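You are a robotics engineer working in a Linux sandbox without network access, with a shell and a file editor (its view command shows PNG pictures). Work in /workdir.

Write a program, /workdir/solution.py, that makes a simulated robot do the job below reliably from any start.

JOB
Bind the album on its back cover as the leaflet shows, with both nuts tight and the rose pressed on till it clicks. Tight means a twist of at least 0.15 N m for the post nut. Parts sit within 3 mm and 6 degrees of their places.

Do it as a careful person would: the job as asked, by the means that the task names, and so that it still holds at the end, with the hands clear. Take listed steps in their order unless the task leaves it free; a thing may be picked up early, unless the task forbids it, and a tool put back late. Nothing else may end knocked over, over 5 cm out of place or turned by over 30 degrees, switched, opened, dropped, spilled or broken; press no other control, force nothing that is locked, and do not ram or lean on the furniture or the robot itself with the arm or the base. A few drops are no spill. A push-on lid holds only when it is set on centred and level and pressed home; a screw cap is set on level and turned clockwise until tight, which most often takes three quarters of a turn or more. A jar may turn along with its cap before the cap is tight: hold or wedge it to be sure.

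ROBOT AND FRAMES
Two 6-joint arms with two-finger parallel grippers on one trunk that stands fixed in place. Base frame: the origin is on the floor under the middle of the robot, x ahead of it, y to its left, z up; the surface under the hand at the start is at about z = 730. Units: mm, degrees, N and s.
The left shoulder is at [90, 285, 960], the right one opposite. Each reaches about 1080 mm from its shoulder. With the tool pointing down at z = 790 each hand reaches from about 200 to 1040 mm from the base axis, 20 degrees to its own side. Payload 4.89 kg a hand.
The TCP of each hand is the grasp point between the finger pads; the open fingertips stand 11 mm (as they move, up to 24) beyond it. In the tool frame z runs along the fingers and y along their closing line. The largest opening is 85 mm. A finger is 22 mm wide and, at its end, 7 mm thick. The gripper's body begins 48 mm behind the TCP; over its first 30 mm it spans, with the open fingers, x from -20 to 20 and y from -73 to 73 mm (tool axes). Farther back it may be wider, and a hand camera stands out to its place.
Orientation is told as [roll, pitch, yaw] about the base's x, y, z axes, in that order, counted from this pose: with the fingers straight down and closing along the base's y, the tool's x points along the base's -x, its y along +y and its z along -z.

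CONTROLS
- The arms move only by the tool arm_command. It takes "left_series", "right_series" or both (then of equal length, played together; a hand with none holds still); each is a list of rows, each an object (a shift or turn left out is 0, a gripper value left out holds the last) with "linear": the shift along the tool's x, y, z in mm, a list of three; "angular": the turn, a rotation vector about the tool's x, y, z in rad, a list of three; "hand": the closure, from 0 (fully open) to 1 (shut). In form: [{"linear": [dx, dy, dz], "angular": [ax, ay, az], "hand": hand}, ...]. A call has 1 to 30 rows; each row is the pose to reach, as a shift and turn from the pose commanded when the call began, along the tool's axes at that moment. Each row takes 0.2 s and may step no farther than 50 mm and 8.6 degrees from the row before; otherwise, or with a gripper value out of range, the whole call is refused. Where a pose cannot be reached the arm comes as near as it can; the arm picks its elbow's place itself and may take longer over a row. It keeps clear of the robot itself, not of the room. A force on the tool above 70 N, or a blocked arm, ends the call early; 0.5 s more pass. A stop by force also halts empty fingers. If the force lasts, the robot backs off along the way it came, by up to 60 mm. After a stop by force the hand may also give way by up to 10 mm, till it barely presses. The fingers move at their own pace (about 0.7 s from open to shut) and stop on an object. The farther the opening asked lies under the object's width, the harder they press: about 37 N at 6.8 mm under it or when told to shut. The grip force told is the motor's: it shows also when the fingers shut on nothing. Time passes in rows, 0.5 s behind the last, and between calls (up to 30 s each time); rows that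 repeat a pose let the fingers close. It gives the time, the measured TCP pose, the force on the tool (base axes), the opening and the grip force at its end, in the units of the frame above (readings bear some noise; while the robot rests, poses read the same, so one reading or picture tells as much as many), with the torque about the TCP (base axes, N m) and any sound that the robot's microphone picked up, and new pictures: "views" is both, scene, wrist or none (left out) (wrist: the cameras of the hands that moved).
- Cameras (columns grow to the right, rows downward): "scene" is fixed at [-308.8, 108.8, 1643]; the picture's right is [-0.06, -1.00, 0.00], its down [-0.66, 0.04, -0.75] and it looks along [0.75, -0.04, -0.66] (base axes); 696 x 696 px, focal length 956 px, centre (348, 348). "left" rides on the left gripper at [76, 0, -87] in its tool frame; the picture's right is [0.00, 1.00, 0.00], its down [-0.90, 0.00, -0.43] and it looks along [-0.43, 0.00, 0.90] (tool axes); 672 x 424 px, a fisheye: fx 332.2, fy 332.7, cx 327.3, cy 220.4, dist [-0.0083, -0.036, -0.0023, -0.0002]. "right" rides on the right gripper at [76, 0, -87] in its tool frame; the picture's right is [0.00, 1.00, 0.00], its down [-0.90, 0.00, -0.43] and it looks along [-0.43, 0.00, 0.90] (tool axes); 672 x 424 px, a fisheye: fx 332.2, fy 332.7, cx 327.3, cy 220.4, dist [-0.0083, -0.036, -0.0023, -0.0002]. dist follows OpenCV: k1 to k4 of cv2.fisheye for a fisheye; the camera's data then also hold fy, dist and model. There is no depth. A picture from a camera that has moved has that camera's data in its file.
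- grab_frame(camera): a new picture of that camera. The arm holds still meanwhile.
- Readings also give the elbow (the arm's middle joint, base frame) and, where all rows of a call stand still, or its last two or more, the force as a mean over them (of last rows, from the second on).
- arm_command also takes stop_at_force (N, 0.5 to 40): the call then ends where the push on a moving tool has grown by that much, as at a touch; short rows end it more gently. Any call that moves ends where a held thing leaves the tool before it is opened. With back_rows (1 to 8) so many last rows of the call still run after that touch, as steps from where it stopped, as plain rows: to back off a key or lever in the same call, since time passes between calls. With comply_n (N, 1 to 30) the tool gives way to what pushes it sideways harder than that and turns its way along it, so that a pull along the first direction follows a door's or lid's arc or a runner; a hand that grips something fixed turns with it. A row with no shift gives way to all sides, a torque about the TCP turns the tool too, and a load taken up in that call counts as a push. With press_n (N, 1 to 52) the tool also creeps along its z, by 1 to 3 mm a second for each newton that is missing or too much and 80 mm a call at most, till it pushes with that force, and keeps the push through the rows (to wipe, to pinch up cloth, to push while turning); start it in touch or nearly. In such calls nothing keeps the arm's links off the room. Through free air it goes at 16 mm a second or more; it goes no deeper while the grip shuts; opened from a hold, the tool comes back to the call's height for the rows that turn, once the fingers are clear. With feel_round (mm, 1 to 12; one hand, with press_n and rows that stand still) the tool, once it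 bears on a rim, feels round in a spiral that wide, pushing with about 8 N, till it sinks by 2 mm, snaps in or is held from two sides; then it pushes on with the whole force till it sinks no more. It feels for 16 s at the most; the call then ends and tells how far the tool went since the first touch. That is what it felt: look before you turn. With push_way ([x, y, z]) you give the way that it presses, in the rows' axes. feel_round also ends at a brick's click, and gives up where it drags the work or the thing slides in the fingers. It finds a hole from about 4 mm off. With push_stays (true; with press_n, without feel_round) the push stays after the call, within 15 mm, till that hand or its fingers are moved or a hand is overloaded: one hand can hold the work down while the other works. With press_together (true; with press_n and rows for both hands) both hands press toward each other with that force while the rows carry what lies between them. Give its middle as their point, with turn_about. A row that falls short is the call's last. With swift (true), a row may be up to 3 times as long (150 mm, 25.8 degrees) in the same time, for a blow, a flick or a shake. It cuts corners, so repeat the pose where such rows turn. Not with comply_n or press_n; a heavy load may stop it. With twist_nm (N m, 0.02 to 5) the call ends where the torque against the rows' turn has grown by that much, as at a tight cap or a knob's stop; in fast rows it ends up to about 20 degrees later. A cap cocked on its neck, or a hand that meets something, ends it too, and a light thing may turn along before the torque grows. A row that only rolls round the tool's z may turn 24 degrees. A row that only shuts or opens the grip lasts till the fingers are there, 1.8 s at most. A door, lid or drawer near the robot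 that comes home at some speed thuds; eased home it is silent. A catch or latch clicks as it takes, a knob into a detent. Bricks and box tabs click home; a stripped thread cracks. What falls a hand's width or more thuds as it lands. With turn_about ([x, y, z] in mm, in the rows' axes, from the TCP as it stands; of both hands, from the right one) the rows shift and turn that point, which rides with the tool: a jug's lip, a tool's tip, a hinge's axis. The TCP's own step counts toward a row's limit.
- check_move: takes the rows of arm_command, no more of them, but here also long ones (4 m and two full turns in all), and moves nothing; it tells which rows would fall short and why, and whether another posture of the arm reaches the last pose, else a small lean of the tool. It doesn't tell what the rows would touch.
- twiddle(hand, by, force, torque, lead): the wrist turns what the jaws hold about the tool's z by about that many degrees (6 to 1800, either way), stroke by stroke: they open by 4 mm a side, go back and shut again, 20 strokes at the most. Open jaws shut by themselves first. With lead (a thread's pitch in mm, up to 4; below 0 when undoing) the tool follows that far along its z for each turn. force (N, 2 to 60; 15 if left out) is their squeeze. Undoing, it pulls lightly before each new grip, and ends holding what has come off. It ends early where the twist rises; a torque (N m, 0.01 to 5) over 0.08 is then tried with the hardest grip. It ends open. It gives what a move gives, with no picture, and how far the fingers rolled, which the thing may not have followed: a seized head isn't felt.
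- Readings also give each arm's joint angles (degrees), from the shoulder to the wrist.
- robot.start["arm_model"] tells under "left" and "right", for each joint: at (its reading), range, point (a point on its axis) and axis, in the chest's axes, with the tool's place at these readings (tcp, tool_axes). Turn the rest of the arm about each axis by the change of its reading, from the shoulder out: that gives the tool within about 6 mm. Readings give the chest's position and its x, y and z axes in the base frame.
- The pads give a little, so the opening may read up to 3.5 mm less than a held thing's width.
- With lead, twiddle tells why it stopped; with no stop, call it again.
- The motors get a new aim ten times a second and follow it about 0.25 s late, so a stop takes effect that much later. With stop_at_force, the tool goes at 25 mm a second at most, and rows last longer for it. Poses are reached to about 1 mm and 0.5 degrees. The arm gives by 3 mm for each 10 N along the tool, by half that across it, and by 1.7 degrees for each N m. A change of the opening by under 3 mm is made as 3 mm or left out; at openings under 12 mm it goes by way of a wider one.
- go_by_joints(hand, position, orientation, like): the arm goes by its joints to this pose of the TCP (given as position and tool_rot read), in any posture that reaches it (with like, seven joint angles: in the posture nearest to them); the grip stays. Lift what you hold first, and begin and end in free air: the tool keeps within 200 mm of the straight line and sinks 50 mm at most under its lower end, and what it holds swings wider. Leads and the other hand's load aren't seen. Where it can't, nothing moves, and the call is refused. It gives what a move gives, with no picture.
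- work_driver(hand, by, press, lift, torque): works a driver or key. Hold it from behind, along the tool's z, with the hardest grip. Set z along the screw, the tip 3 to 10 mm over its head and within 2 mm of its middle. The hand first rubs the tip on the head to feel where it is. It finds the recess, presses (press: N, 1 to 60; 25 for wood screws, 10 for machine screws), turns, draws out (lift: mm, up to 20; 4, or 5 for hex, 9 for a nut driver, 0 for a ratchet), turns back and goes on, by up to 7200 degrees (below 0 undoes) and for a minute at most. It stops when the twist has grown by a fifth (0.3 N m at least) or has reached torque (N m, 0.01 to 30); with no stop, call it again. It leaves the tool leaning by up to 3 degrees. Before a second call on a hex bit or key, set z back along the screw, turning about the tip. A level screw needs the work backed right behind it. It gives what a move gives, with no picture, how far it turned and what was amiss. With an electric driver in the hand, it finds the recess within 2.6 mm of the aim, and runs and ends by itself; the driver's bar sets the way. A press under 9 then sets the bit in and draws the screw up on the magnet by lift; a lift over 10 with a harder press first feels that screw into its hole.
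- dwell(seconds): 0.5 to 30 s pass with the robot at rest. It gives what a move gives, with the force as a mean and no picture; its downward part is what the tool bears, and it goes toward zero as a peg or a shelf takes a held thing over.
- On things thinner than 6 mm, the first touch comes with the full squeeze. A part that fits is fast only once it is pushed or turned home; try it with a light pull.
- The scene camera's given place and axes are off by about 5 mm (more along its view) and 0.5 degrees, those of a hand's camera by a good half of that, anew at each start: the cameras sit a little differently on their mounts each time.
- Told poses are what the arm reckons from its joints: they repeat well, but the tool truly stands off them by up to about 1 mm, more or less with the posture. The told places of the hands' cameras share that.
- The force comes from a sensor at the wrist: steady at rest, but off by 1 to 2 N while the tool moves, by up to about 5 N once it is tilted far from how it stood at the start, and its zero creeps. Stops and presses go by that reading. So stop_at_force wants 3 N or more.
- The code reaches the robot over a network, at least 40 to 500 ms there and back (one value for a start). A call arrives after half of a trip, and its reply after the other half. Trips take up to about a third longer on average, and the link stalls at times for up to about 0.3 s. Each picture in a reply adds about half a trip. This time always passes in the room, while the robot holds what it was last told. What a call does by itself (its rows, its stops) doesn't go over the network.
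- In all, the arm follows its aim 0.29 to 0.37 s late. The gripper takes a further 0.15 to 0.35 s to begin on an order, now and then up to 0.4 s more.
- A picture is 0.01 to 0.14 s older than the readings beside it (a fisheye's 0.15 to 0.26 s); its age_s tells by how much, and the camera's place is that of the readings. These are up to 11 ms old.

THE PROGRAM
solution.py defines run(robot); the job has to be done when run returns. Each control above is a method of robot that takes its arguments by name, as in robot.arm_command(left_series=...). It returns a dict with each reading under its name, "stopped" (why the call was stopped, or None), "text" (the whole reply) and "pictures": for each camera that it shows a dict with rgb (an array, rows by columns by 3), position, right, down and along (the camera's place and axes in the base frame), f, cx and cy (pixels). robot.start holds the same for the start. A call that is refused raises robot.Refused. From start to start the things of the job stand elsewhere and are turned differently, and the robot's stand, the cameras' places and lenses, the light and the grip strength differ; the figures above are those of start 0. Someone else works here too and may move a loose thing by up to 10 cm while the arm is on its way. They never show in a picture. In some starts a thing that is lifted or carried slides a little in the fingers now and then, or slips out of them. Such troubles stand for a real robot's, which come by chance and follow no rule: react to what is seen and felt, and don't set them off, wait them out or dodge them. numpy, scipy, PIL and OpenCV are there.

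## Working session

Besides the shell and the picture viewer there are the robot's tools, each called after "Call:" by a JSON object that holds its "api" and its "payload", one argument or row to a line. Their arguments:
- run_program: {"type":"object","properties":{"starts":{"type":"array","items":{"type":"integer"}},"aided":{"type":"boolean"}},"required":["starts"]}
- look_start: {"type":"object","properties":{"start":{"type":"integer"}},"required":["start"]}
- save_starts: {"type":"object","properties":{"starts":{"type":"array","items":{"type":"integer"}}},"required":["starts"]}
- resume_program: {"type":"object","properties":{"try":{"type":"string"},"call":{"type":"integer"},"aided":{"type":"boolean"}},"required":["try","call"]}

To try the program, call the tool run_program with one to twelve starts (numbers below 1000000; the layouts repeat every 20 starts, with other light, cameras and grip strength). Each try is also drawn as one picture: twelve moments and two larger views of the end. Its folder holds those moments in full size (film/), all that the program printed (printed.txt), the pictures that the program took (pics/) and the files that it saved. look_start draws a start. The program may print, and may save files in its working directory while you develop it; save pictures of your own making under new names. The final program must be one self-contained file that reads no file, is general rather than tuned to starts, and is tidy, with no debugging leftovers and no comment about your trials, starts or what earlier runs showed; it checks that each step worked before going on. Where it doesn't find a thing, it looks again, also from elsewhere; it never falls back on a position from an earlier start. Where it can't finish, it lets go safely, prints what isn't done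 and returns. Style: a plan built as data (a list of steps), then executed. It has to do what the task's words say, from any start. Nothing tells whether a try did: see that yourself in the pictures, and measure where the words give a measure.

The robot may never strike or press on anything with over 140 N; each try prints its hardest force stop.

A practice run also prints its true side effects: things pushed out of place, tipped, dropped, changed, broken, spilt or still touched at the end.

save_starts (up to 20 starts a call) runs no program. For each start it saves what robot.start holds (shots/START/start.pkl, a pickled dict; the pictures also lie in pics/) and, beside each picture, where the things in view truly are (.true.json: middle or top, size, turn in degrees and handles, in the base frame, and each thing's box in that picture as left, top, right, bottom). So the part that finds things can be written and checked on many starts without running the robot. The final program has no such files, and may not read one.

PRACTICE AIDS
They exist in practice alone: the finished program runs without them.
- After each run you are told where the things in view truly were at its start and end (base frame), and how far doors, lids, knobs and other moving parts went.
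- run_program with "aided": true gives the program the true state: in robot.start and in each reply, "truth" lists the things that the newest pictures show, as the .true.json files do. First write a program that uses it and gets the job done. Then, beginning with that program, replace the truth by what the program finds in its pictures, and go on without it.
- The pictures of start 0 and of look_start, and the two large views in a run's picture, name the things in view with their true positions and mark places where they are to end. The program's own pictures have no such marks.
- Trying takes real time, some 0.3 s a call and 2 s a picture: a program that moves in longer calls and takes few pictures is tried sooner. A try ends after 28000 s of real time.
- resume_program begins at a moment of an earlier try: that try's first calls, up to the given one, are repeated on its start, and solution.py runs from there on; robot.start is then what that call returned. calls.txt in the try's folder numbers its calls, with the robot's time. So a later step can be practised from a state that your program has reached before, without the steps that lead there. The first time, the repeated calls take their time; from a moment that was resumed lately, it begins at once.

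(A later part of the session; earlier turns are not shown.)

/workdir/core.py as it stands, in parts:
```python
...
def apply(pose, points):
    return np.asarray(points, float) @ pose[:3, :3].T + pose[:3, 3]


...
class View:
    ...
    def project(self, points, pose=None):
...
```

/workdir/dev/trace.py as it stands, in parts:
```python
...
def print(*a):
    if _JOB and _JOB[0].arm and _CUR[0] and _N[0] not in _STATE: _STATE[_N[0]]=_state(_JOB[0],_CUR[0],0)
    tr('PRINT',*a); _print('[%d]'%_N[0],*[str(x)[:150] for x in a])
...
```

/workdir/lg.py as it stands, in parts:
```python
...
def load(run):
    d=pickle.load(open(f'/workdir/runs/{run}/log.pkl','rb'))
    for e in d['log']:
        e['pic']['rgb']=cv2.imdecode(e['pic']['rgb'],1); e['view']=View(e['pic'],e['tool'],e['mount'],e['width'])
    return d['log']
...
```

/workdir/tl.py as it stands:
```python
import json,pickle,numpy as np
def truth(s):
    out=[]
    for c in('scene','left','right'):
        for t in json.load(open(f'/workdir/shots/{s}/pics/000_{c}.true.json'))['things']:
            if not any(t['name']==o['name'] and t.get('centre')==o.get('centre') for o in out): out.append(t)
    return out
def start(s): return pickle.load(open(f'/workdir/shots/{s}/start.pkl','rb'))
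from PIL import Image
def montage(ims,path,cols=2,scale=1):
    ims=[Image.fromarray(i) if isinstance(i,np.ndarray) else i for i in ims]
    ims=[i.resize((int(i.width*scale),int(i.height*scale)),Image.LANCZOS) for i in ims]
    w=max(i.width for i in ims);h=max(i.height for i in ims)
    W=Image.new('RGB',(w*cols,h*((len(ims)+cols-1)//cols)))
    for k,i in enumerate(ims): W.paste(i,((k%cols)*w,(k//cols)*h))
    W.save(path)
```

```bash
cd /workdir && cat build.sh && cat ed.py && cat dev/trace.py && cat dev/drop.py && ls runs | tail -5 && cat mkstate.py dev/go_on.py
```

```text
#!/bin/sh
cd /workdir; cat src/a_head.py src/b_kit.py src/c_vision.py src/d_arm.py src/e_job.py > core.py; cat core.py "$@" > solution.py; python3 -c "import solution"
def sub(path,a,b,cnt=1):
    path='/workdir/'+path
    s=open(path).read(); assert s.count(a)>=1,(path,a); assert cnt!=1 or s.count(a)==1,(path,a,s.count(a)); open(path,'w').write(s.replace(a,b))
def between(path,a,b,new):
    path='/workdir/'+path
    s=open(path).read(); i=s.index(a); j=s.index(b,i) if b else len(s); open(path,'w').write(s[:i]+new+s[j:])
A,B,C,D,J,T='src/a_head.py','src/b_kit.py','src/c_vision.py','src/d_arm.py','src/e_job.py','dev/trace.py'

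# ======== development tracing (not part of the final program)
import pickle, time as _time
np.set_printoptions(precision=2, suppress=True, linewidth=200)
_LOG=[]; _T=[]; _N=[0]; _JOB=[]
def tr(*a): _T.append('[%d] '%_N[0]+' '.join(str(x) for x in a))
def ps(T): return '(%.2f %.2f %.2f|%.1f %.1f %.1f)'%(*T[:3,3],*Rotation.from_matrix(T[:3,:3]).as_euler('xyz',degrees=True))
class _Spy:
    def __init__(s,r): s._r=r; s.start=r.start; s.Refused=r.Refused
    def __getattr__(s,n):
        f=getattr(s._r,n)
        def g(**k):
            _N[0]+=1; r=f(**k)
            if n in('twiddle',) or r.get('stopped') or 'press_n' in k or 'twist_nm' in k or 'sound' in r['text'] or 'heard' in r['text']:
                h=k.get('hand') or ('left' if 'left_series' in k else 'right')
                tr('  >',n,{a:b for a,b in k.items() if 'series' not in a},r.get(h+'_position'),r.get(h+'_wrist_force'),r.get(h+'_torque'),r.get(h+'_width'),[l.replace("the force on the tool changed by as much as was asked; the commanded pose now lies on the row's line, as far along as the tool got",'touch') for l in r['text'].split('\n') if not l.startswith(('left_','right_','chest','clock')) and 'joints allow' not in l])
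            return r
        return g
def _wrap(cls,name,after):
    f=getattr(cls,name)
    def g(self,*a,**k):
        r=f(self,*a,**k); after(self,r,*a); return r
    setattr(cls,name,g)
def _look(s,v):
    j=_JOB[0]
    _LOG.append(dict(n=_N[0],side=s.side,pic={**v.picture,'rgb':cv2.imencode('.png',v.picture['rgb'])[1]},tool=v.tool,mount=s.mount,width=s.reading('width'),album=j.album,held=j.held and j.held.kind.name,hold=j.grasp and j.grasp.hold,stack=j.stack))
_wrap(Arm,'look',_look)
_wrap(Job,'__init__',lambda s,r,*a:_JOB.append(s))
_wrap(Job,'measure_album',lambda s,r:tr('cal',s.arm.side,ps(s.arm.album),ps(s.arm.mount)))
_wrap(Job,'survey',lambda s,r,*a:tr('survey',*[p.kind.name[:3]+ps(p.pose) for p in s.loose]))
_wrap(Job,'choose',lambda s,r,*a:tr('CHOOSE',r[0].kind.name,r[1].arm.side,'direct' if r[1].direct else 'relay',ps(FINGERS_DOWN@r[1].hold)))
_S=[]
_fit=fit
def fit(*a,**k):
    r=_fit(*a,**k); _S.append(r.support); return r
def _sup():
    m=max(_S[-8:],default=0); _S.clear(); return 's%.2f'%m
_wrap(Job,'follow',lambda s,r,p,v:tr('  follow',r,ps(p.pose),_sup()))
_wrap(Job,'check_hold',lambda s,r:tr('  hold',ps(FINGERS_DOWN@s.grasp.hold),_sup(),'w',s.arm.reading('width'),'F',s.arm.reading('wrist_force'),'at',ps(inv(s.album)@s.held_pose())))
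_wrap(Job,'line_up',lambda s,r,g:tr('  lined',ps(inv(g)@s.held_pose())))
_wrap(Job,'feel_height',lambda s,r,*a:tr('  felt',a,'%.2f'%r))
_STATE={}
def _done(s,r,p):
    tr('DONE' if r else 'FAILED',p.name,'t',s.arm and s.arm.reply['clock'])
    _STATE[_N[0]]=_state(s,p,1)
def _state(s,p,done):
    return dict(arm=s.arm.side,arms={a.side:(a.mount,a.album) for a in s.arms},album=s.album,stack=s.stack,loose=[(q.kind.name,q.pose) for q in s.loose],wanted=[k.name for k in s.wanted],nutted=list(s.nutted),top=s.top and PLAN.index(s.top),
      next=[q.name for q in PLAN+[LEAVE]].index(p.name)+done,held=s.held and (s.held.kind.name,s.held.pose),lost=s.lost and (s.lost.kind.name,s.lost.pose),grasp=s.grasp and tuple(s.grasp)[1:])
_CUR=[None]; _co=Job.carry_out
def _carry(s,p): _CUR[0]=p; return _co(s,p)
Job.carry_out=_carry
_wrap(Job,'carry_out',_done)
_wrap(Arm,'load',lambda s,r:tr('  load',r))
_wrap(Job,'top_layer',lambda s,r:tr('  cover',ps(inv(s.album)@r),_sup(),s.stack))
_wrap(Job,'nut_height',lambda s,r,*a:tr('  nut height %.2f'%r,_sup()))
_wrap(Job,'press_spine',lambda s,r,k:tr('  spine %.1f'%r))
_wrap(Job,'examine',lambda s,r,k,p:tr('EXAMINE',k.name,p,r is not None and (ps(r),tilt_of(r))))
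_wrap(Job,'lift',lambda s,r,*a:tr('  lifted',ps(s.arm.pose),s.arm.reading('width')))
_wrap(Job,'tip_upward',lambda s,r:tr('  tipped',r))
_wrap(Job,'spot',lambda s,r,p,v:tr('LOOKFOR',p.kind.name,ps(inv(s.album)@p.pose),'->',r and ps(inv(s.album)@r.pose)))
_print=print
def print(*a):
    if _JOB and _JOB[0].arm and _CUR[0] and _N[0] not in _STATE: _STATE[_N[0]]=_state(_JOB[0],_CUR[0],0)
    tr('PRINT',*a); _print('[%d]'%_N[0],*[str(x)[:150] for x in a])
def restore(job,st):
    for a in job.arms:
        m,al=st['arms'][a.side]; a.mount=np.array(m); a.album=None if al is None else np.array(al)
        if a.side==st['arm']: job.arm=a
    job.album=np.array(st['album']);job.stack=st['stack'];job.loose=[Part(KINDS[n],np.array(p)) for n,p in st['loose']];job.wanted=[KINDS[n] for n in st['wanted']]
    job.nutted=st.get('nutted',[]); job.top=PLAN[min(9,st['next']-1)] if st['next']>1 else None
    for k in('held','lost'):
        if st.get(k): setattr(job,k,Part(KINDS[st[k][0]],np.array(st[k][1])))
    if st.get('grasp'): job.grasp=Grasp(job.arm,np.array(st['grasp'][0]),*st['grasp'][1:])
_run=run
def run(robot):
    t0=_time.process_time()
    try: globals().get('experiment',_run)(_Spy(robot))
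    finally:
        tr('cpu',_time.process_time()-t0)
        open('trace.txt','w').write('\n'.join(_T)+'\n'); pickle.dump(dict(log=_LOG,state=_STATE),open('log.pkl','wb'))
_cmd=Arm.command; _R=[]; _DROPS={}
def _command(s,poses,width,**o):
    j=_JOB[0]
    if not _R: _R.append(np.random.default_rng(int(abs(s.mount[:3,3].sum())*1000)))
    R=_R[0]; name=_CUR[0].name
    high=[k for k,p in enumerate(poses) if j.held and p[2,3]>j.album[2,3]+75]
    if j.held and width is None and not o and len(poses)>3 and high and norm(poses[-1][:3,3]-s.pose[:3,3])>30 and _DROPS.get(name,0)<1 and R.random()<(0.15 if apart(poses[-1],s.pose)<5 else 0.6):
        k=R.choice(high); _DROPS[name]=_DROPS.get(name,0)+1
        ser=s.series(poses[:k+1]+poses[k:k+1]*3); rows=list(ser.values())[0]
        for r in rows[max(k-1,high[0]):]: r['hand']=1-(j.grasp.width+16)/85
        s.reply=s.robot.arm_command(**ser); _cmd(s,[s.pose],0)
        s.reply=dict(s.reply,stopped='TEST DROP'); return
    _cmd(s,poses,width,**o)
Arm.command=_command
_p2=print
def print(*a):
    global _print
    keep=_print
    if 'TEST DROP' in str(a[0]): _print=lambda *a:None
    _p2(*a); _print=keep
032_start19
032_start2
032_start4
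032_start5
032_start9
# usage: mkstate.py RUNDIR CALL LAYOUT -> dev/state.py
import pickle,sys,numpy as np
d=pickle.load(open(sys.argv[1]+'/log.pkl','rb')); n=int(sys.argv[2])
def L(x):
    if isinstance(x,np.ndarray): return x.tolist()
    if isinstance(x,np.generic): return x.item()
    if isinstance(x,dict): return {k:L(v) for k,v in x.items()}
    if isinstance(x,(list,tuple)): return [L(v) for v in x]
    return x
s=pickle.load(open(f'shots/{sys.argv[3]}/start.pkl','rb'))
pics={c:{k:L(v) for k,v in p.items() if k!='rgb'} for c,p in s['pictures'].items()}
open('dev/state.py','w').write(f'''
STATE={L(d['state'][n])!r}
def resumed(robot):
    st=dict(robot.start); st.setdefault('arm_model',{L(s['arm_model'])!r}); st['pictures']={pics!r}
    st.setdefault('chest position',{L(s['chest position'])!r})
    robot.start=st; _N[0]={n}
    job=Job(robot); restore(job,STATE); return job
''')
def experiment(robot):
    job=resumed(robot)
    for step in PLAN[STATE.get('next',10):globals().get('UPTO',99)]+[LEAVE]:
        if not job.carry_out(step): break
```

```bash
cd /workdir && cat lg.py && cat tr w py && ls runs | grep 032 && ls dev
```

```text
import pickle,cv2,numpy as np
from core import *
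from tl import montage
np.set_printoptions(precision=2, suppress=True, linewidth=200)
def ps(T): return '(%.2f %.2f %.2f|%.1f %.1f %.1f)'%(*T[:3,3],*Rotation.from_matrix(T[:3,:3]).as_euler('xyz',degrees=True))
def load(run):
    d=pickle.load(open(f'/workdir/runs/{run}/log.pkl','rb'))
    for e in d['log']:
        e['pic']['rgb']=cv2.imdecode(e['pic']['rgb'],1); e['view']=View(e['pic'],e['tool'],e['mount'],e['width'])
    return d['log']
def draw(view,shape,pose,scale=2,crop=True):
    im=cv2.resize(view.picture['rgb'],None,fx=scale,fy=scale,interpolation=cv2.INTER_CUBIC)
    e=find_edges(shape,view,pose,2); px=view.project(apply(pose,shape.points)); err=misfit(e,px,0)
    for p,w,s,r in zip(px,e.weights,e.shown,err):
        c=(0,0,255) if not s else (0,255,0) if w>0.1 and abs(r)<1.1 else (255,0,0)
        cv2.circle(im,tuple(((p+0.5)*scale-0.5).round().astype(int).tolist()),2,c,-1)
    if crop:
        lo=np.maximum(px.min(0)-25,0)*scale;hi=(px.max(0)+25)*scale
        im=im[int(lo[1]):int(hi[1]),int(lo[0]):int(hi[0])]
    return im
#!/bin/sh
sed "s/arm_command//; s/the commanded pose.*//; s/{.hand.*0.22}//; s/'stop_at_force'/saf/; s/np.float64//; s/stopped in row [0-9]* (\w* hand)://" /workdir/runs/$1/trace.txt | cut -c1-${2:-170}
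#!/bin/sh
echo "== $1"; ./tr $1 ${4:-140} | awk -F'[][]' -v a=$2 -v b=$3 '$2>=a && $2<=b'
#!/bin/sh
cd /workdir; PYTHONPATH=/workdir:$PYTHONPATH exec python3 "$@"
032_start0
032_start12
032_start15
032_start17
032_start18
032_start19
032_start2
032_start4
032_start5
032_start9
base0.py
col.pkl
drop.py
e1.py
e2.py
e3.py
e4.py
e5.py
e6.py
e7.py
e8.py
go_on.py
reg.py
rose.pkl
shift.py
state.py
t1.py
t2.py
t3.py
t4.py
t5.py
t6.py
t7.py
trace.py
u1.py
u10.py
u11.py
u2.py
u3.py
u4.py
u5.py
u6.py
u7.py
u8.py
u9.py
v0.py
x1.py
x2.py
x3.py
x4.py
x5.py
```

```bash
cd /workdir && for s in 15 18 4 12 9; do echo "=== $s"; ./tr 032_start$s 150 | grep -E "PRINT|LOOKFOR|FAILED|EXAMINE" | tail -14; done
```

```text
=== 15
[217] LOOKFOR spacer (-56.96 -0.08 74.86|-0.2 0.1 0.1) -> None
[224] LOOKFOR spacer (-56.96 -0.08 74.86|-0.2 0.1 0.1) -> None
[274] PRINT put on the pink page: TEST DROP
[279] LOOKFOR pink page (255.20 34.88 73.72|0.1 -0.1 2.1) -> (257.65 41.21 -2.07|0.4 -0.0 4.0)
[353] PRINT put on the blue page: TEST DROP
[358] LOOKFOR blue page (-109.93 -26.19 73.31|0.2 0.2 -1.6) -> (-150.23 -35.86 -1.74|-0.1 0.1 -2.0)
[417] PRINT put on the fourth spacer: no loose spacer is to be seen
[447] PRINT put on the fourth spacer: no loose spacer is to be seen
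[477] PRINT put on the fourth spacer: no loose spacer is to be seen
[507] PRINT put on the fourth spacer: no loose spacer is to be seen
[537] PRINT put on the fourth spacer: no loose spacer is to be seen
[567] PRINT put on the fourth spacer: no loose spacer is to be seen
[567] FAILED put on the fourth spacer t 1043.2
[567] PRINT Not done: put on the fourth spacer; put on the front cover; screw on the first nut; screw on the second nut; press on the rose
=== 18
[205] LOOKFOR spacer (-57.27 0.30 76.15|0.0 0.1 -180.0) -> None
[251] PRINT put on the pink page: TEST DROP
[258] LOOKFOR pink page (304.63 71.54 57.68|0.2 -0.4 173.5) -> (304.58 69.52 -1.28|-0.3 -0.5 174.8)
[301] PRINT put on the third spacer: TEST DROP
[306] LOOKFOR spacer (-149.83 -89.38 81.90|0.3 -0.3 176.6) -> (-149.89 -89.78 4.06|-0.4 0.1 175.5)
[316] LOOKFOR spacer (-149.67 -89.91 5.26|0.0 0.0 175.5) -> (-121.96 -136.64 2.98|-0.1 -0.2 176.7)
[400] PRINT put on the fourth spacer: no loose spacer is to be seen
[431] PRINT put on the fourth spacer: no loose spacer is to be seen
[462] PRINT put on the fourth spacer: no loose spacer is to be seen
[493] PRINT put on the fourth spacer: no loose spacer is to be seen
[523] PRINT put on the fourth spacer: no loose spacer is to be seen
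[553] PRINT put on the fourth spacer: no loose spacer is to be seen
[553] FAILED put on the fourth spacer t 1204.6
[553] PRINT Not done: put on the fourth spacer; put on the front cover; screw on the first nut; screw on the second nut; press on the rose
=== 4
[66] LOOKFOR spacer (153.25 -130.53 5.67|0.0 0.0 160.3) -> (213.57 -95.55 3.73|-0.3 0.3 160.8)
[78] PRINT put on the first spacer: TEST DROP
[83] LOOKFOR spacer (23.83 -28.14 82.18|0.1 -0.0 172.5) -> (57.65 -39.73 10.97|0.1 0.4 169.8)
[126] PRINT put on the yellow page: TEST DROP
[131] LOOKFOR yellow page (208.59 -62.96 73.87|-0.2 0.3 63.4) -> (229.88 -69.45 -2.63|-0.2 -0.3 70.2)
[171] PRINT put on the second spacer: TEST DROP
[176] LOOKFOR spacer (-57.09 0.51 82.07|-0.2 0.2 0.1) -> (-82.13 11.75 6.45|-0.3 -13.8 1.1)
[183] PRINT put on the second spacer: the fingers met something over the spacer
[191] PRINT put on the second spacer: the fingers met something over the spacer
[200] PRINT put on the second spacer: the fingers missed the spacer
[209] PRINT put on the second spacer: the fingers met something over the spacer
[218] PRINT put on the second spacer: the fingers missed the spacer
[218] FAILED put on the second spacer t 476.3
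[218] PRINT Not done: put on the second spacer; put on the pink page; put on the third spacer; put on the blue page; put on the fourth spacer; put on 
=== 12
[252] LOOKFOR pink page (139.14 -31.46 7.27|10.6 0.1 2.9) -> (138.76 -31.61 7.22|10.9 0.3 2.8)
[293] PRINT put on the third spacer: TEST DROP
[298] LOOKFOR spacer (-103.31 25.45 81.82|0.0 0.1 2.4) -> (-119.56 35.48 3.12|0.2 -0.4 5.1)
[353] PRINT put on the blue page: TEST DROP
[358] LOOKFOR blue page (-0.38 0.62 74.47|-0.4 0.2 -0.0) -> (-57.67 -12.66 61.44|-0.9 0.6 -1.1)
[399] LOOKFOR spacer (-105.90 18.84 2.82|0.3 -0.2 8.6) -> (-93.83 -9.07 4.14|-0.1 -0.2 6.2)
[404] PRINT put on the fourth spacer:  the force on the tool changed by as much as was asked; 
[410] PRINT put on the fourth spacer:  the force on the tool changed by as much as was asked; 
[416] PRINT put on the fourth spacer:  the force on the tool changed by as much as was asked; 
[422] PRINT put on the fourth spacer:  the force on the tool changed by as much as was asked; 
[430] PRINT put on the fourth spacer: the fingers met something over the spacer
[460] PRINT put on the fourth spacer: TEST DROP
[460] FAILED put on the fourth spacer t 824.7
[460] PRINT Not done: put on the fourth spacer; put on the front cover; screw on the first nut; screw on the second nut; press on the rose
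=== 9
[751] PRINT press on the rose: the overturned rose is out of reach
[776] EXAMINE rose [ 743.16 -283.57  745.3 ] False
[787] EXAMINE rose [847.32 -13.42 745.3 ] False
[798] EXAMINE rose [879.91 -50.93 745.3 ] ('(878.95 -51.89 752.82|-26.2 90.0 0.0)', (90.0))
[798] PRINT press on the rose: the overturned rose is out of reach
[823] EXAMINE rose [441.42  24.05 745.3 ] False
[834] EXAMINE rose [387.83  32.79 745.3 ] False
[845] EXAMINE rose [ 622.52 -163.5   745.3 ] False
[856] EXAMINE rose [ 739.71 -278.92  745.3 ] False
[867] EXAMINE rose [846.98 -13.39 745.3 ] False
[878] EXAMINE rose [883.88 -53.02 745.3 ] ('(878.98 -51.89 752.73|-25.8 90.0 0.0)', (90.0))
[878] PRINT press on the rose: the overturned rose is out of reach
[878] FAILED press on the rose t 2065.7
[878] PRINT Not done: press on the rose
```

```bash
cd /workdir && cat tl.py | head -30; cat > /tmp/a.py <<'E'
from lg import *
ims=[]
for run,lo,hi in (('032_start15',205,224),('032_start18',190,205)):
    L=[e for e in load(run) if lo<=e['n']<=hi]
    print([e['n'] for e in L])
    ims+=[e['pic']['rgb'] for e in L[-5:-2]]
im=np.vstack([np.hstack(ims[:3]),np.hstack(ims[3:])])
cv2.imwrite('v/a.png',im[...,::-1])
E
./py /tmp/a.py
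```

```text
import json,pickle,numpy as np
def truth(s):
    out=[]
    for c in('scene','left','right'):
        for t in json.load(open(f'/workdir/shots/{s}/pics/000_{c}.true.json'))['things']:
            if not any(t['name']==o['name'] and t.get('centre')==o.get('centre') for o in out): out.append(t)
    return out
def start(s): return pickle.load(open(f'/workdir/shots/{s}/start.pkl','rb'))
from PIL import Image
def montage(ims,path,cols=2,scale=1):
    ims=[Image.fromarray(i) if isinstance(i,np.ndarray) else i for i in ims]
    ims=[i.resize((int(i.width*scale),int(i.height*scale)),Image.LANCZOS) for i in ims]
    w=max(i.width for i in ims);h=max(i.height for i in ims)
    W=Image.new('RGB',(w*cols,h*((len(ims)+cols-1)//cols)))
    for k,i in enumerate(ims): W.paste(i,((k%cols)*w,(k//cols)*h))
    W.save(path)
[205, 209, 215, 217, 219, 221, 224]
[191, 196, 198, 200, 202, 205]
```

View /workdir/v/a.png

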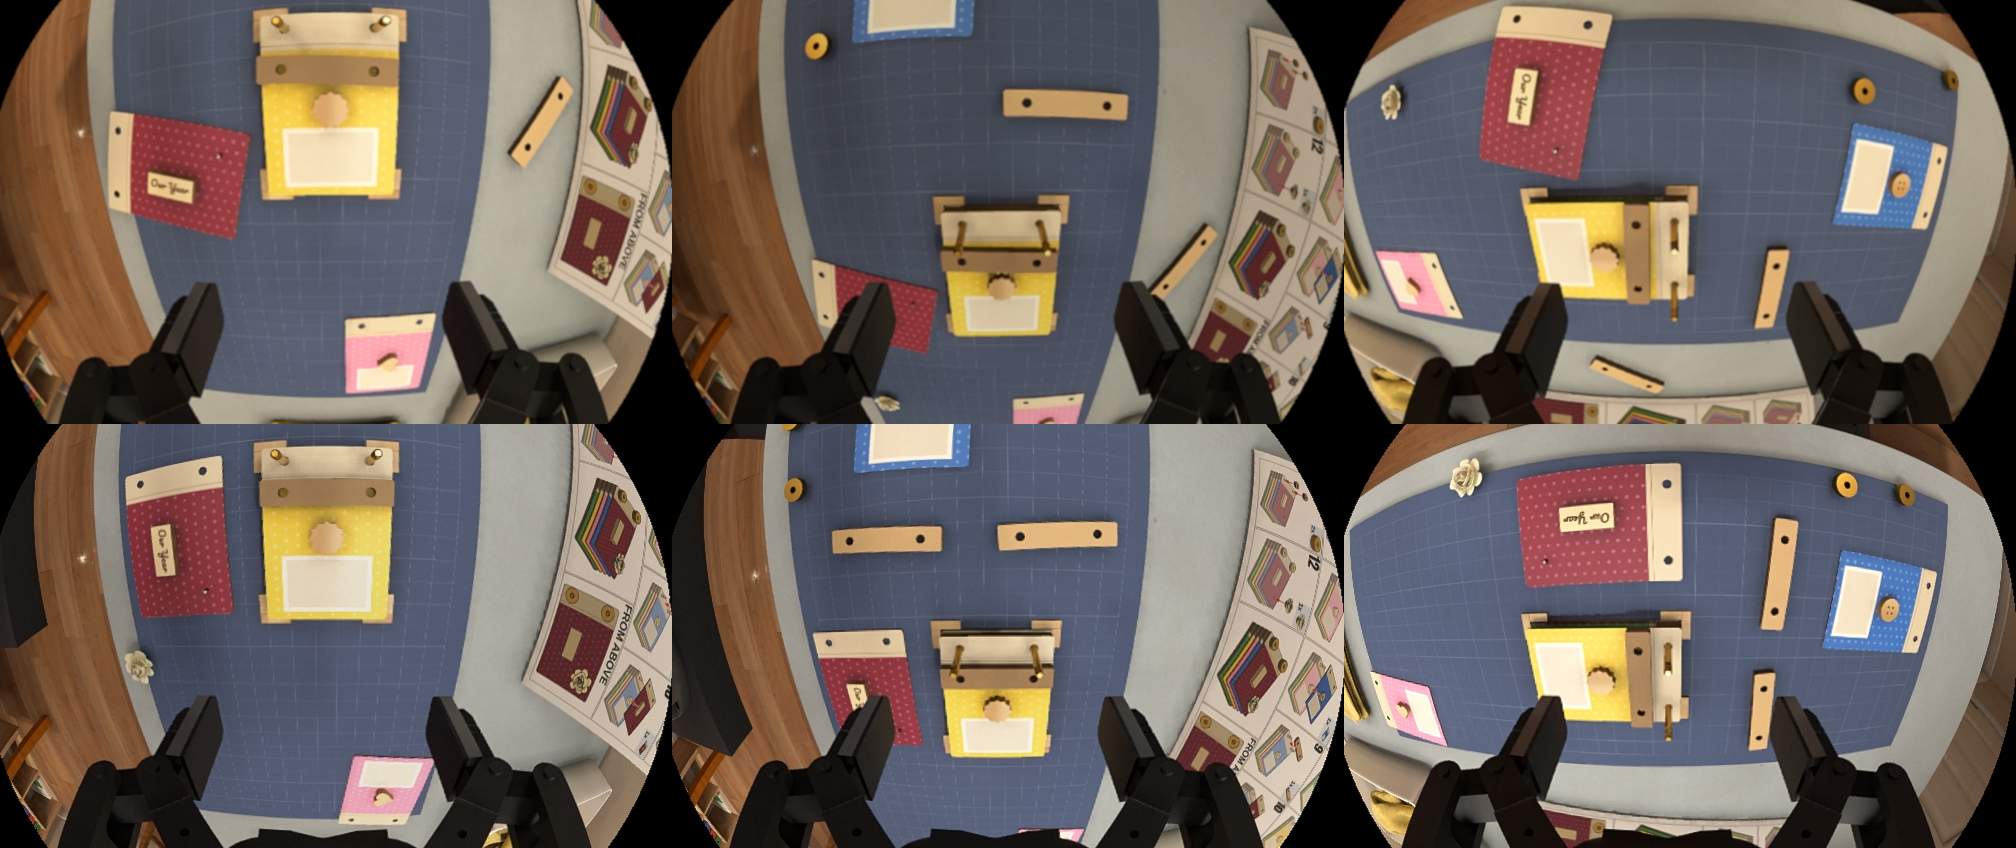

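```bash
cd /workdir && ls runs/032_start15 runs/032_start15/film | head -40; cat runs/032_start15/printed.txt | tail -12 | cut -c1-400; ls runs/032_start15/pics | wc -l; ls runs/032_start15/pics | sed -n '100,110p'
```

```text
runs/032_start15:
calls.txt
film
film.png
log.pkl
pics
printed.txt
solution.py
trace.txt

runs/032_start15/film:
00_0s.png
01_34s.png
02_75s.png
03_116s.png
04_164s.png
05_229s.png
06_357s.png
07_521s.png
08_685s.png
09_808s.png
10_945s.png
11_1050s.png
[417] put on the fourth spacer: no loose spacer is to be seen
[447] put on the fourth spacer: no loose spacer is to be seen
[477] put on the fourth spacer: no loose spacer is to be seen
[507] put on the fourth spacer: no loose spacer is to be seen
[537] put on the fourth spacer: no loose spacer is to be seen
[567] put on the fourth spacer: no loose spacer is to be seen
[567] Not done: put on the fourth spacer; put on the front cover; screw on the first nut; screw on the second nut; press on the rose
384
207_right.png
209_right.json
209_right.png
213_right.json
213_right.png
216_right.json
216_right.png
220_right.json
220_right.png
222_right.json
222_right.png
```

```bash
cd /workdir && ls runs/032_start15/pics | grep -i true | head -3; python3 - <<'E'
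import json
d=json.load(open('/workdir/shots/15/pics/000_scene.true.json'))
for t in d['things']:
    if 'spacer' in t['name']: print(t)
E
cat > /tmp/a.py <<'E'
from lg import *
ims=[]
for run,ns in (('032_start15',(205,209,215,217)),('032_start18',(191,196,198,202))):
    L=[e for e in load(run) if e['n'] in ns]
    for e in L:
        v=e['view']; c=v.project(apply(e['album'],np.array([[-35,0,40.]])))[0].round().astype(int)
        im=np.pad(e['pic']['rgb'],((200,200),(200,200),(0,0)))
        ims.append(im[c[1]+200-100:c[1]+200+100,c[0]+200-150:c[0]+200+150])
montage(ims,'v/a.png',4,1.6)
E
./py /tmp/a.py
```

```text
{'name': 'spine spacer', 'centre': [658.0, 49.0, 740.0], 'size': [20.0, 96.0, 9.0], 'yaw': -41.0, 'tilt': 0, 'foot_top_z': [736.0, 745.0], 'box': [291, 361, 350, 405]}
{'name': 'spine spacer', 'centre': [863.0, 43.0, 734.0], 'size': [20.0, 96.0, 9.0], 'yaw': 12.0, 'tilt': 0, 'foot_top_z': [730.0, 739.0], 'box': [286, 265, 348, 291]}
{'name': 'spine spacer', 'centre': [559.0, -50.0, 740.0], 'size': [20.0, 96.0, 9.0], 'yaw': -48.0, 'tilt': 0, 'foot_top_z': [736.0, 745.0], 'box': [366, 411, 425, 463]}
{'name': 'spine spacer', 'centre': [771.0, -262.0, 740.0], 'size': [20.0, 96.0, 9.0], 'yaw': -39.0, 'tilt': 0, 'foot_top_z': [736.0, 745.0], 'box': [488, 289, 550, 328]}Traceback (most recent call last):
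  File "/tmp/a.py", line 9, in <module>
    montage(ims,'v/a.png',4,1.6)
    ~~~~~~~^^^^^^^^^^^^^^^^^^^^^
  File "/workdir/tl.py", line 12, in montage
    ims=[i.resize((int(i.width*scale),int(i.height*scale)),Image.LANCZOS) for i in ims]
         ~~~~~~~~^^^^^^^^^^^^^^^^^^^^^^^^^^^^^^^^^^^^^^^^^^^^^^^^^^^^^^^^
    im = self.im.resize(size, resample, box)
ValueError: height and width must be > 0
```

View /workdir/v/a.png

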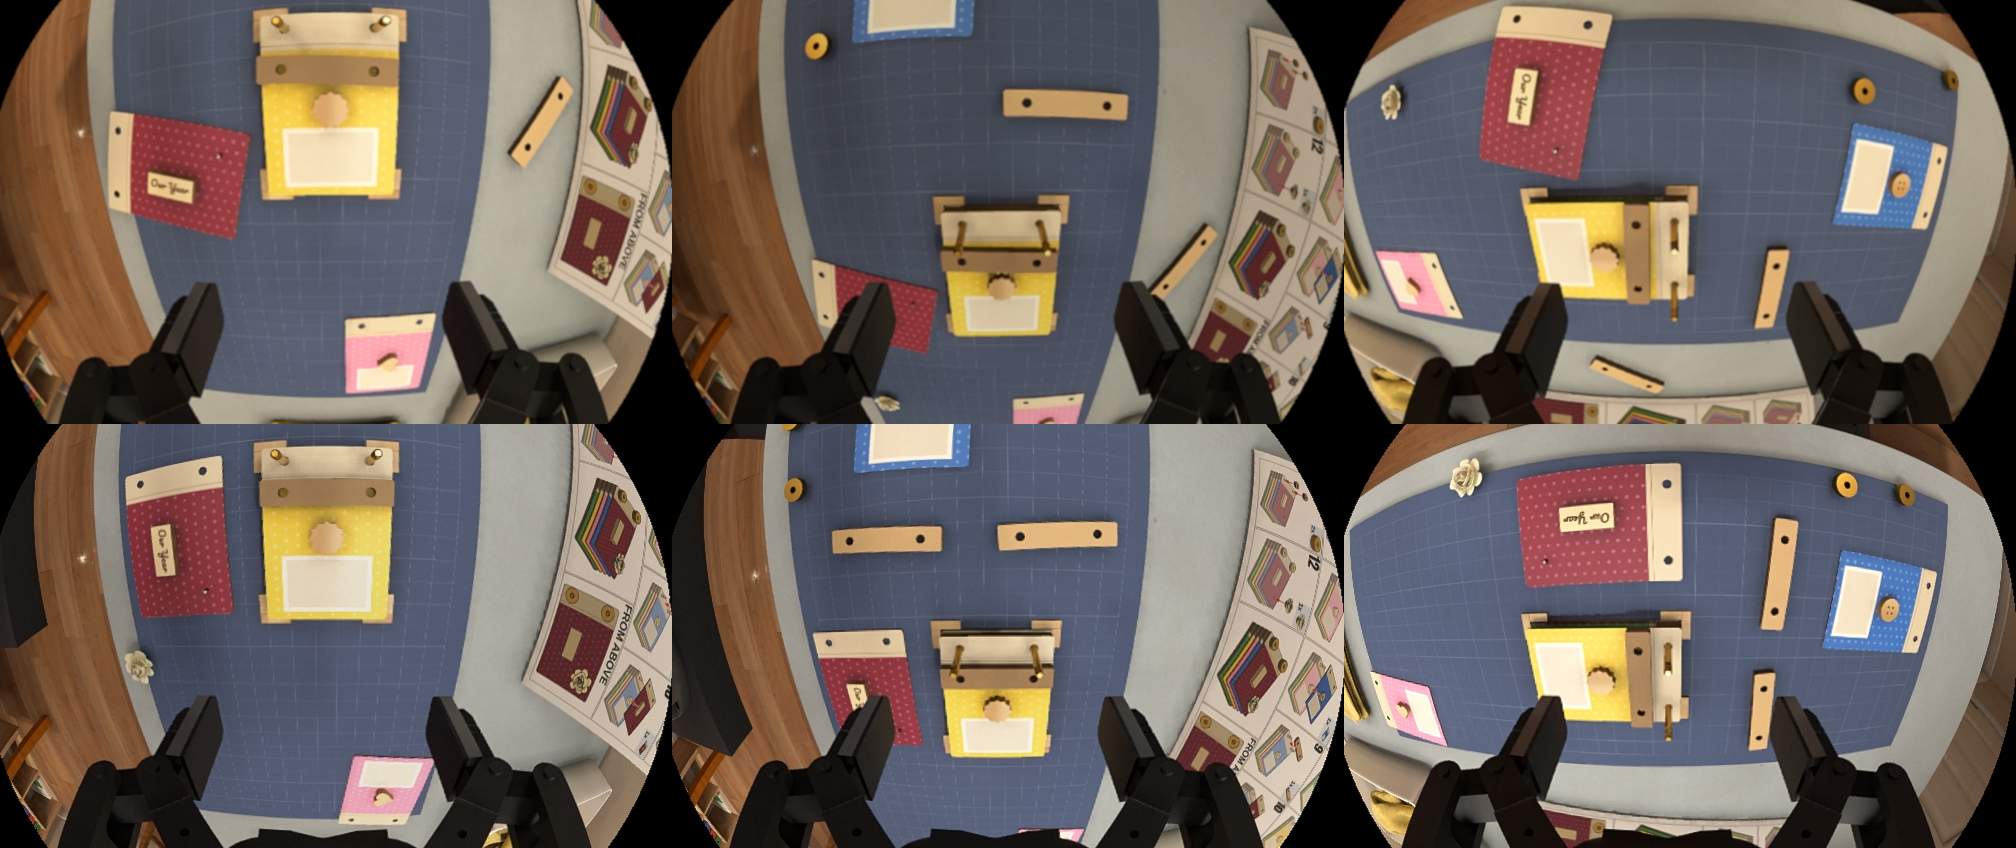

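```bash
cd /workdir && for d in runs/013_* runs/015_* runs/022_* runs/031_* runs/032_*; do r=$(basename $d); [ -f $d/trace.txt ] && ./tr $r 170 | grep -v "TEST DROP" | grep -A2 -E "PRINT.*(left the|slipped|leaves|has left)" | grep -E "PRINT|LOOKFOR" | sed "s/^/$r /" ; done | cut -c1-190 | head -70
```

```text
013_start46 [252] PRINT set on the first nut:  the held thing left the tool; 
013_start46 [258] LOOKFOR nut (-314.51 -100.10 53.08|-0.1 0.1 5.9) -> None
015_start51 [36] PRINT put on the green page:  the held thing left the tool; 
015_start51 [42] LOOKFOR green page (-272.86 80.03 61.57|-0.2 0.2 8.8) -> (-273.23 79.66 -2.30|-0.1 -0.0 8.9)
015_start51 [197] PRINT put on the fourth spacer:  the held thing left the tool; 
015_start51 [202] LOOKFOR spacer (-60.57 -4.66 82.48|0.1 0.2 0.6) -> (-90.01 -52.57 3.47|-0.2 -0.3 4.6)
015_start65 [233] PRINT set on the first nut:  the held thing left the tool; 
015_start65 [238] LOOKFOR nut (-289.29 -155.92 85.70|0.1 0.0 0.1) -> (-320.44 -168.16 5.11|-0.2 0.5 -0.0)
022_start77 [57] PRINT put on the green page:  the held thing left the tool; 
022_start77 [62] LOOKFOR green page (0.20 -0.39 74.16|0.1 0.2 0.0) -> (-3.44 3.63 33.52|0.4 27.2 3.9)
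022_start85 [103] PRINT put on the second spacer:  the held thing left the tool; 
022_start85 [109] LOOKFOR spacer (106.12 36.48 66.88|0.0 0.0 167.9) -> (105.20 35.66 4.29|-0.1 0.6 167.8)
022_start85 [214] PRINT put on the fourth spacer:  the held thing left the tool; 
022_start85 [219] LOOKFOR spacer (-88.84 -12.95 84.37|-0.2 -0.0 10.7) -> (-123.97 -27.09 4.80|0.3 -1.3 22.6)
022_start85 [269] PRINT screw on the first nut:  the held thing left the tool; 
022_start85 [274] LOOKFOR nut (-126.24 -24.45 85.70|0.2 -0.2 -38.7) -> (-168.08 -59.33 6.54|-0.1 0.1 0.0)
031_start13 [582] PRINT put on the blue page: the blue page has left the hand
031_start13 [588] LOOKFOR blue page (-6.29 0.12 39.48|-0.0 -0.3 -0.1) -> (2.59 -0.66 35.65|0.1 0.2 -0.0)
031_start6 [491] PRINT put on the blue page: the blue page has left the hand
031_start6 [497] LOOKFOR blue page (-0.64 -0.35 41.10|-0.1 0.0 0.0) -> (2.81 0.01 35.77|-0.1 0.1 0.0)
032_start17 [92] PRINT put on the green page:  the held thing left the tool; 
032_start17 [97] LOOKFOR green page (0.30 -0.34 70.36|0.3 -0.0 0.1) -> None
032_start17 [104] LOOKFOR green page (0.30 -0.34 70.36|0.3 -0.0 0.1) -> (-30.94 5.14 43.27|0.4 37.6 0.3)
```

```bash
cd /workdir && cat > solution.py <<'E'
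def run(robot):
    r=robot.grab_frame(camera="right")
    for t in r["truth"]:
        if 'spacer' in str(t.get('name')): print(t)
E
grep -n "^ *21[0-9]\b" runs/032_start15/calls.txt | cut -c1-120; ./tr 032_start15 150 | awk -F'[][]' '$2>=200 && $2<=226'
```

```text
210:210 399.1 s arm_command
211:211 400.6 s arm_command
212:212 401.8 s arm_command
213:213 402.8 s arm_command
214:214 407.5 s arm_command
215:215 408.5 s arm_command
216:216 410.5 s arm_command
217:217 411.5 s arm_command
218:218 432.8 s arm_command
219:219 433.7 s arm_command
[200] CHOOSE spacer right direct (0.00 0.00 -16.50|0.0 0.0 -90.0)
[202]   follow True (770.45 -260.94 745.29|0.0 0.0 -39.1) s1.00
[205]   follow True (770.67 -261.08 745.12|0.0 0.0 -39.1) s1.00
[208]   lifted (770.80 -260.80 839.90|-179.8 -0.1 -129.1) 20.0
[209]   hold (-0.05 0.04 -16.44|-0.1 0.6 -90.3) s0.98 w 20.0 F [-0.2  0.1 -1.1] at (149.94 -88.87 82.96|-0.2 0.4 5.8)
[211] PRINT put on the second spacer: TEST DROP
[217] LOOKFOR spacer (-56.96 -0.08 74.86|-0.2 0.1 0.1) -> None
[224] LOOKFOR spacer (-56.96 -0.08 74.86|-0.2 0.1 0.1) -> None
```

Call:
{"api": "resume_program", "payload": {
  "try": "032_start15",
  "call": 209,
  "aided": true
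}}

```text
start 15: the program ran to its end; ended at 396 s after 1 calls; force stops 0; side effects: al spacer3 is still touched; picture: runs/033_start15/film.png
truly, at the start (base frame, mm): green album page middle [571.0, 209.0, 742.0], turned -102.0 degrees; spine spacer middle [658.0, 49.0, 740.0], turned -41.0 degrees; yellow album page middle [877.0, -332.0, 742.0], turned -49.0 degrees; spine spacer middle [863.0, 43.0, 734.0], turned 12.0 degrees; pink album page middle [969.0, -240.0, 742.0], turned -43.0 degrees; spine spacer middle [559.0, -50.0, 740.0], turned -48.0 degrees; blue album page middle [488.0, 57.0, 742.0], turned -48.0 degrees; spine spacer middle [771.0, -262.0, 740.0], turned -39.0 degrees; front cover middle [665.0, -227.0, 742.0], turned 31.0 degrees; post nut middle [361.0, 16.0, 742.0], turned 10.0 degrees; post nut middle [474.0, -45.0, 742.0], turned -158.0 degrees; cover rose middle [772.0, -363.0, 745.0], turned -111.0 degrees; album project board middle [707.0, -113.0, 735.0], turned -45.0 degrees; back cover middle [728.0, -92.0, 767.0], turned -45.0 degrees; album leaflet middle [935.0, 182.0, 863.0], turned -44.0 degrees
truly, at the end (base frame, mm): green album page middle [728.0, -91.0, 746.0], turned -45.0 degrees; spine spacer middle [656.0, 52.0, 740.0], turned -45.0 degrees; yellow album page middle [728.0, -92.0, 757.0], turned -45.0 degrees; spine spacer middle [863.0, 43.0, 734.0], turned 12.0 degrees; pink album page middle [969.0, -240.0, 742.0], turned -43.0 degrees; spine spacer middle [688.0, -51.0, 747.0], turned -45.0 degrees; blue album page middle [488.0, 57.0, 742.0], turned -48.0 degrees; spine spacer middle [771.0, -261.0, 819.0], turned -39.0 degrees; front cover middle [666.0, -227.0,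 742.0], turned 31.0 degrees; post nut middle [361.0, 16.0, 742.0], turned 10.0 degrees; post nut middle [475.0, -44.0, 742.0], turned -158.0 degrees; cover rose middle [772.0, -363.0, 745.0], turned -111.0 degrees; album project board middle [707.0, -113.0, 735.0], turned -45.0 degrees; back cover middle [729.0, -91.0, 767.0], turned -45.0 degrees; folded yellow t-shirt middle [1103.0, -459.0, 761.0], turned -44.0 degrees; folded yellow t-shirt middle [1107.0, -450.0, 740.0], turned -46.0 degrees
{'name': 'spine spacer', 'centre': [656.0, 52.0, 740.0], 'size': [20.0, 96.0, 9.0], 'yaw': -45.0, 'tilt': 0, 'foot_top_z': [736.0, 745.0]}
{'name': 'spine spacer', 'centre': [863.0, 43.0, 734.0], 'size': [20.0, 96.0, 9.0], 'yaw': 12.0, 'tilt': 0, 'foot_top_z': [730.0, 739.0]}
{'name': 'spine spacer', 'centre': [688.0, -51.0, 747.0], 'size': [20.0, 96.0, 9.0], 'yaw': -45.0, 'tilt': 0, 'foot_top_z': [742.0, 751.0]}
{'name': 'spine spacer', 'centre': [771.0, -261.0, 819.0], 'size': [20.0, 96.0, 9.0], 'yaw': -39.0, 'tilt': 0, 'foot_top_z': [814.0, 823.0]}
```

Call:
{"api": "resume_program", "payload": {
  "try": "032_start15",
  "call": 215,
  "aided": true
}}

```text
start 15: the program ran to its end; ended at 409 s after 1 calls; force stops 0; side effects: none; picture: runs/034_start15/film.png
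truly, at the start (base frame, mm): green album page middle [571.0, 209.0, 742.0], turned -102.0 degrees; spine spacer middle [658.0, 49.0, 740.0], turned -41.0 degrees; yellow album page middle [877.0, -332.0, 742.0], turned -49.0 degrees; spine spacer middle [863.0, 43.0, 734.0], turned 12.0 degrees; pink album page middle [969.0, -240.0, 742.0], turned -43.0 degrees; spine spacer middle [559.0, -50.0, 740.0], turned -48.0 degrees; blue album page middle [488.0, 57.0, 742.0], turned -48.0 degrees; spine spacer middle [771.0, -262.0, 740.0], turned -39.0 degrees; front cover middle [665.0, -227.0, 742.0], turned 31.0 degrees; post nut middle [361.0, 16.0, 742.0], turned 10.0 degrees; post nut middle [474.0, -45.0, 742.0], turned -158.0 degrees; cover rose middle [772.0, -363.0, 745.0], turned -111.0 degrees; album project board middle [707.0, -113.0, 735.0], turned -45.0 degrees; back cover middle [728.0, -92.0, 767.0], turned -45.0 degrees; album leaflet middle [935.0, 182.0, 863.0], turned -44.0 degrees
truly, at the end (base frame, mm): green album page middle [728.0, -91.0, 746.0], turned -45.0 degrees; spine spacer middle [656.0, 52.0, 740.0], turned -45.0 degrees; yellow album page middle [728.0, -91.0, 757.0], turned -45.0 degrees; spine spacer middle [863.0, 43.0, 734.0], turned 12.0 degrees; pink album page middle [969.0, -240.0, 742.0], turned -43.0 degrees; spine spacer middle [688.0, -51.0, 747.0], turned -45.0 degrees; blue album page middle [488.0, 57.0, 742.0], turned -48.0 degrees; spine spacer middle [708.0, -74.0, 758.0], turned 133.0 degrees; front cover middle [666.0, -227.0, 742.0], turned 31.0 degrees; post nut middle [361.0, 16.0, 742.0], turned 10.0 degrees; post nut middle [475.0, -44.0, 742.0], turned -158.0 degrees; cover rose middle [772.0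, -363.0, 745.0], turned -111.0 degrees; back cover middle [729.0, -91.0, 767.0], turned -45.0 degrees; album project board middle [707.0, -113.0, 735.0], turned -45.0 degrees; door lever middle [573.0, 801.0, 1021.0], turned to -0.0 degrees (shut 0.0, open 40.0); album leaflet middle [935.0, 182.0, 863.0], turned -44.0 degrees
truly, parts that move: door lever turns from 0 (shut) to 40 (open) degrees: -0 at the start, -0 to -0 on the way, -0 at the end
{'name': 'spine spacer', 'centre': [656.0, 52.0, 740.0], 'size': [20.0, 96.0, 9.0], 'yaw': -45.0, 'tilt': 0, 'foot_top_z': [736.0, 745.0]}
{'name': 'spine spacer', 'centre': [863.0, 43.0, 734.0], 'size': [20.0, 96.0, 9.0], 'yaw': 12.0, 'tilt': 0, 'foot_top_z': [730.0, 739.0]}
{'name': 'spine spacer', 'centre': [688.0, -51.0, 747.0], 'size': [20.0, 96.0, 9.0], 'yaw': -45.0, 'tilt': 0, 'foot_top_z': [742.0, 751.0]}
{'name': 'spine spacer', 'centre': [708.0, -74.0, 758.0], 'size': [20.0, 96.0, 9.0], 'yaw': 133.0, 'tilt': 180, 'foot_top_z': [754.0, 763.0]}
```

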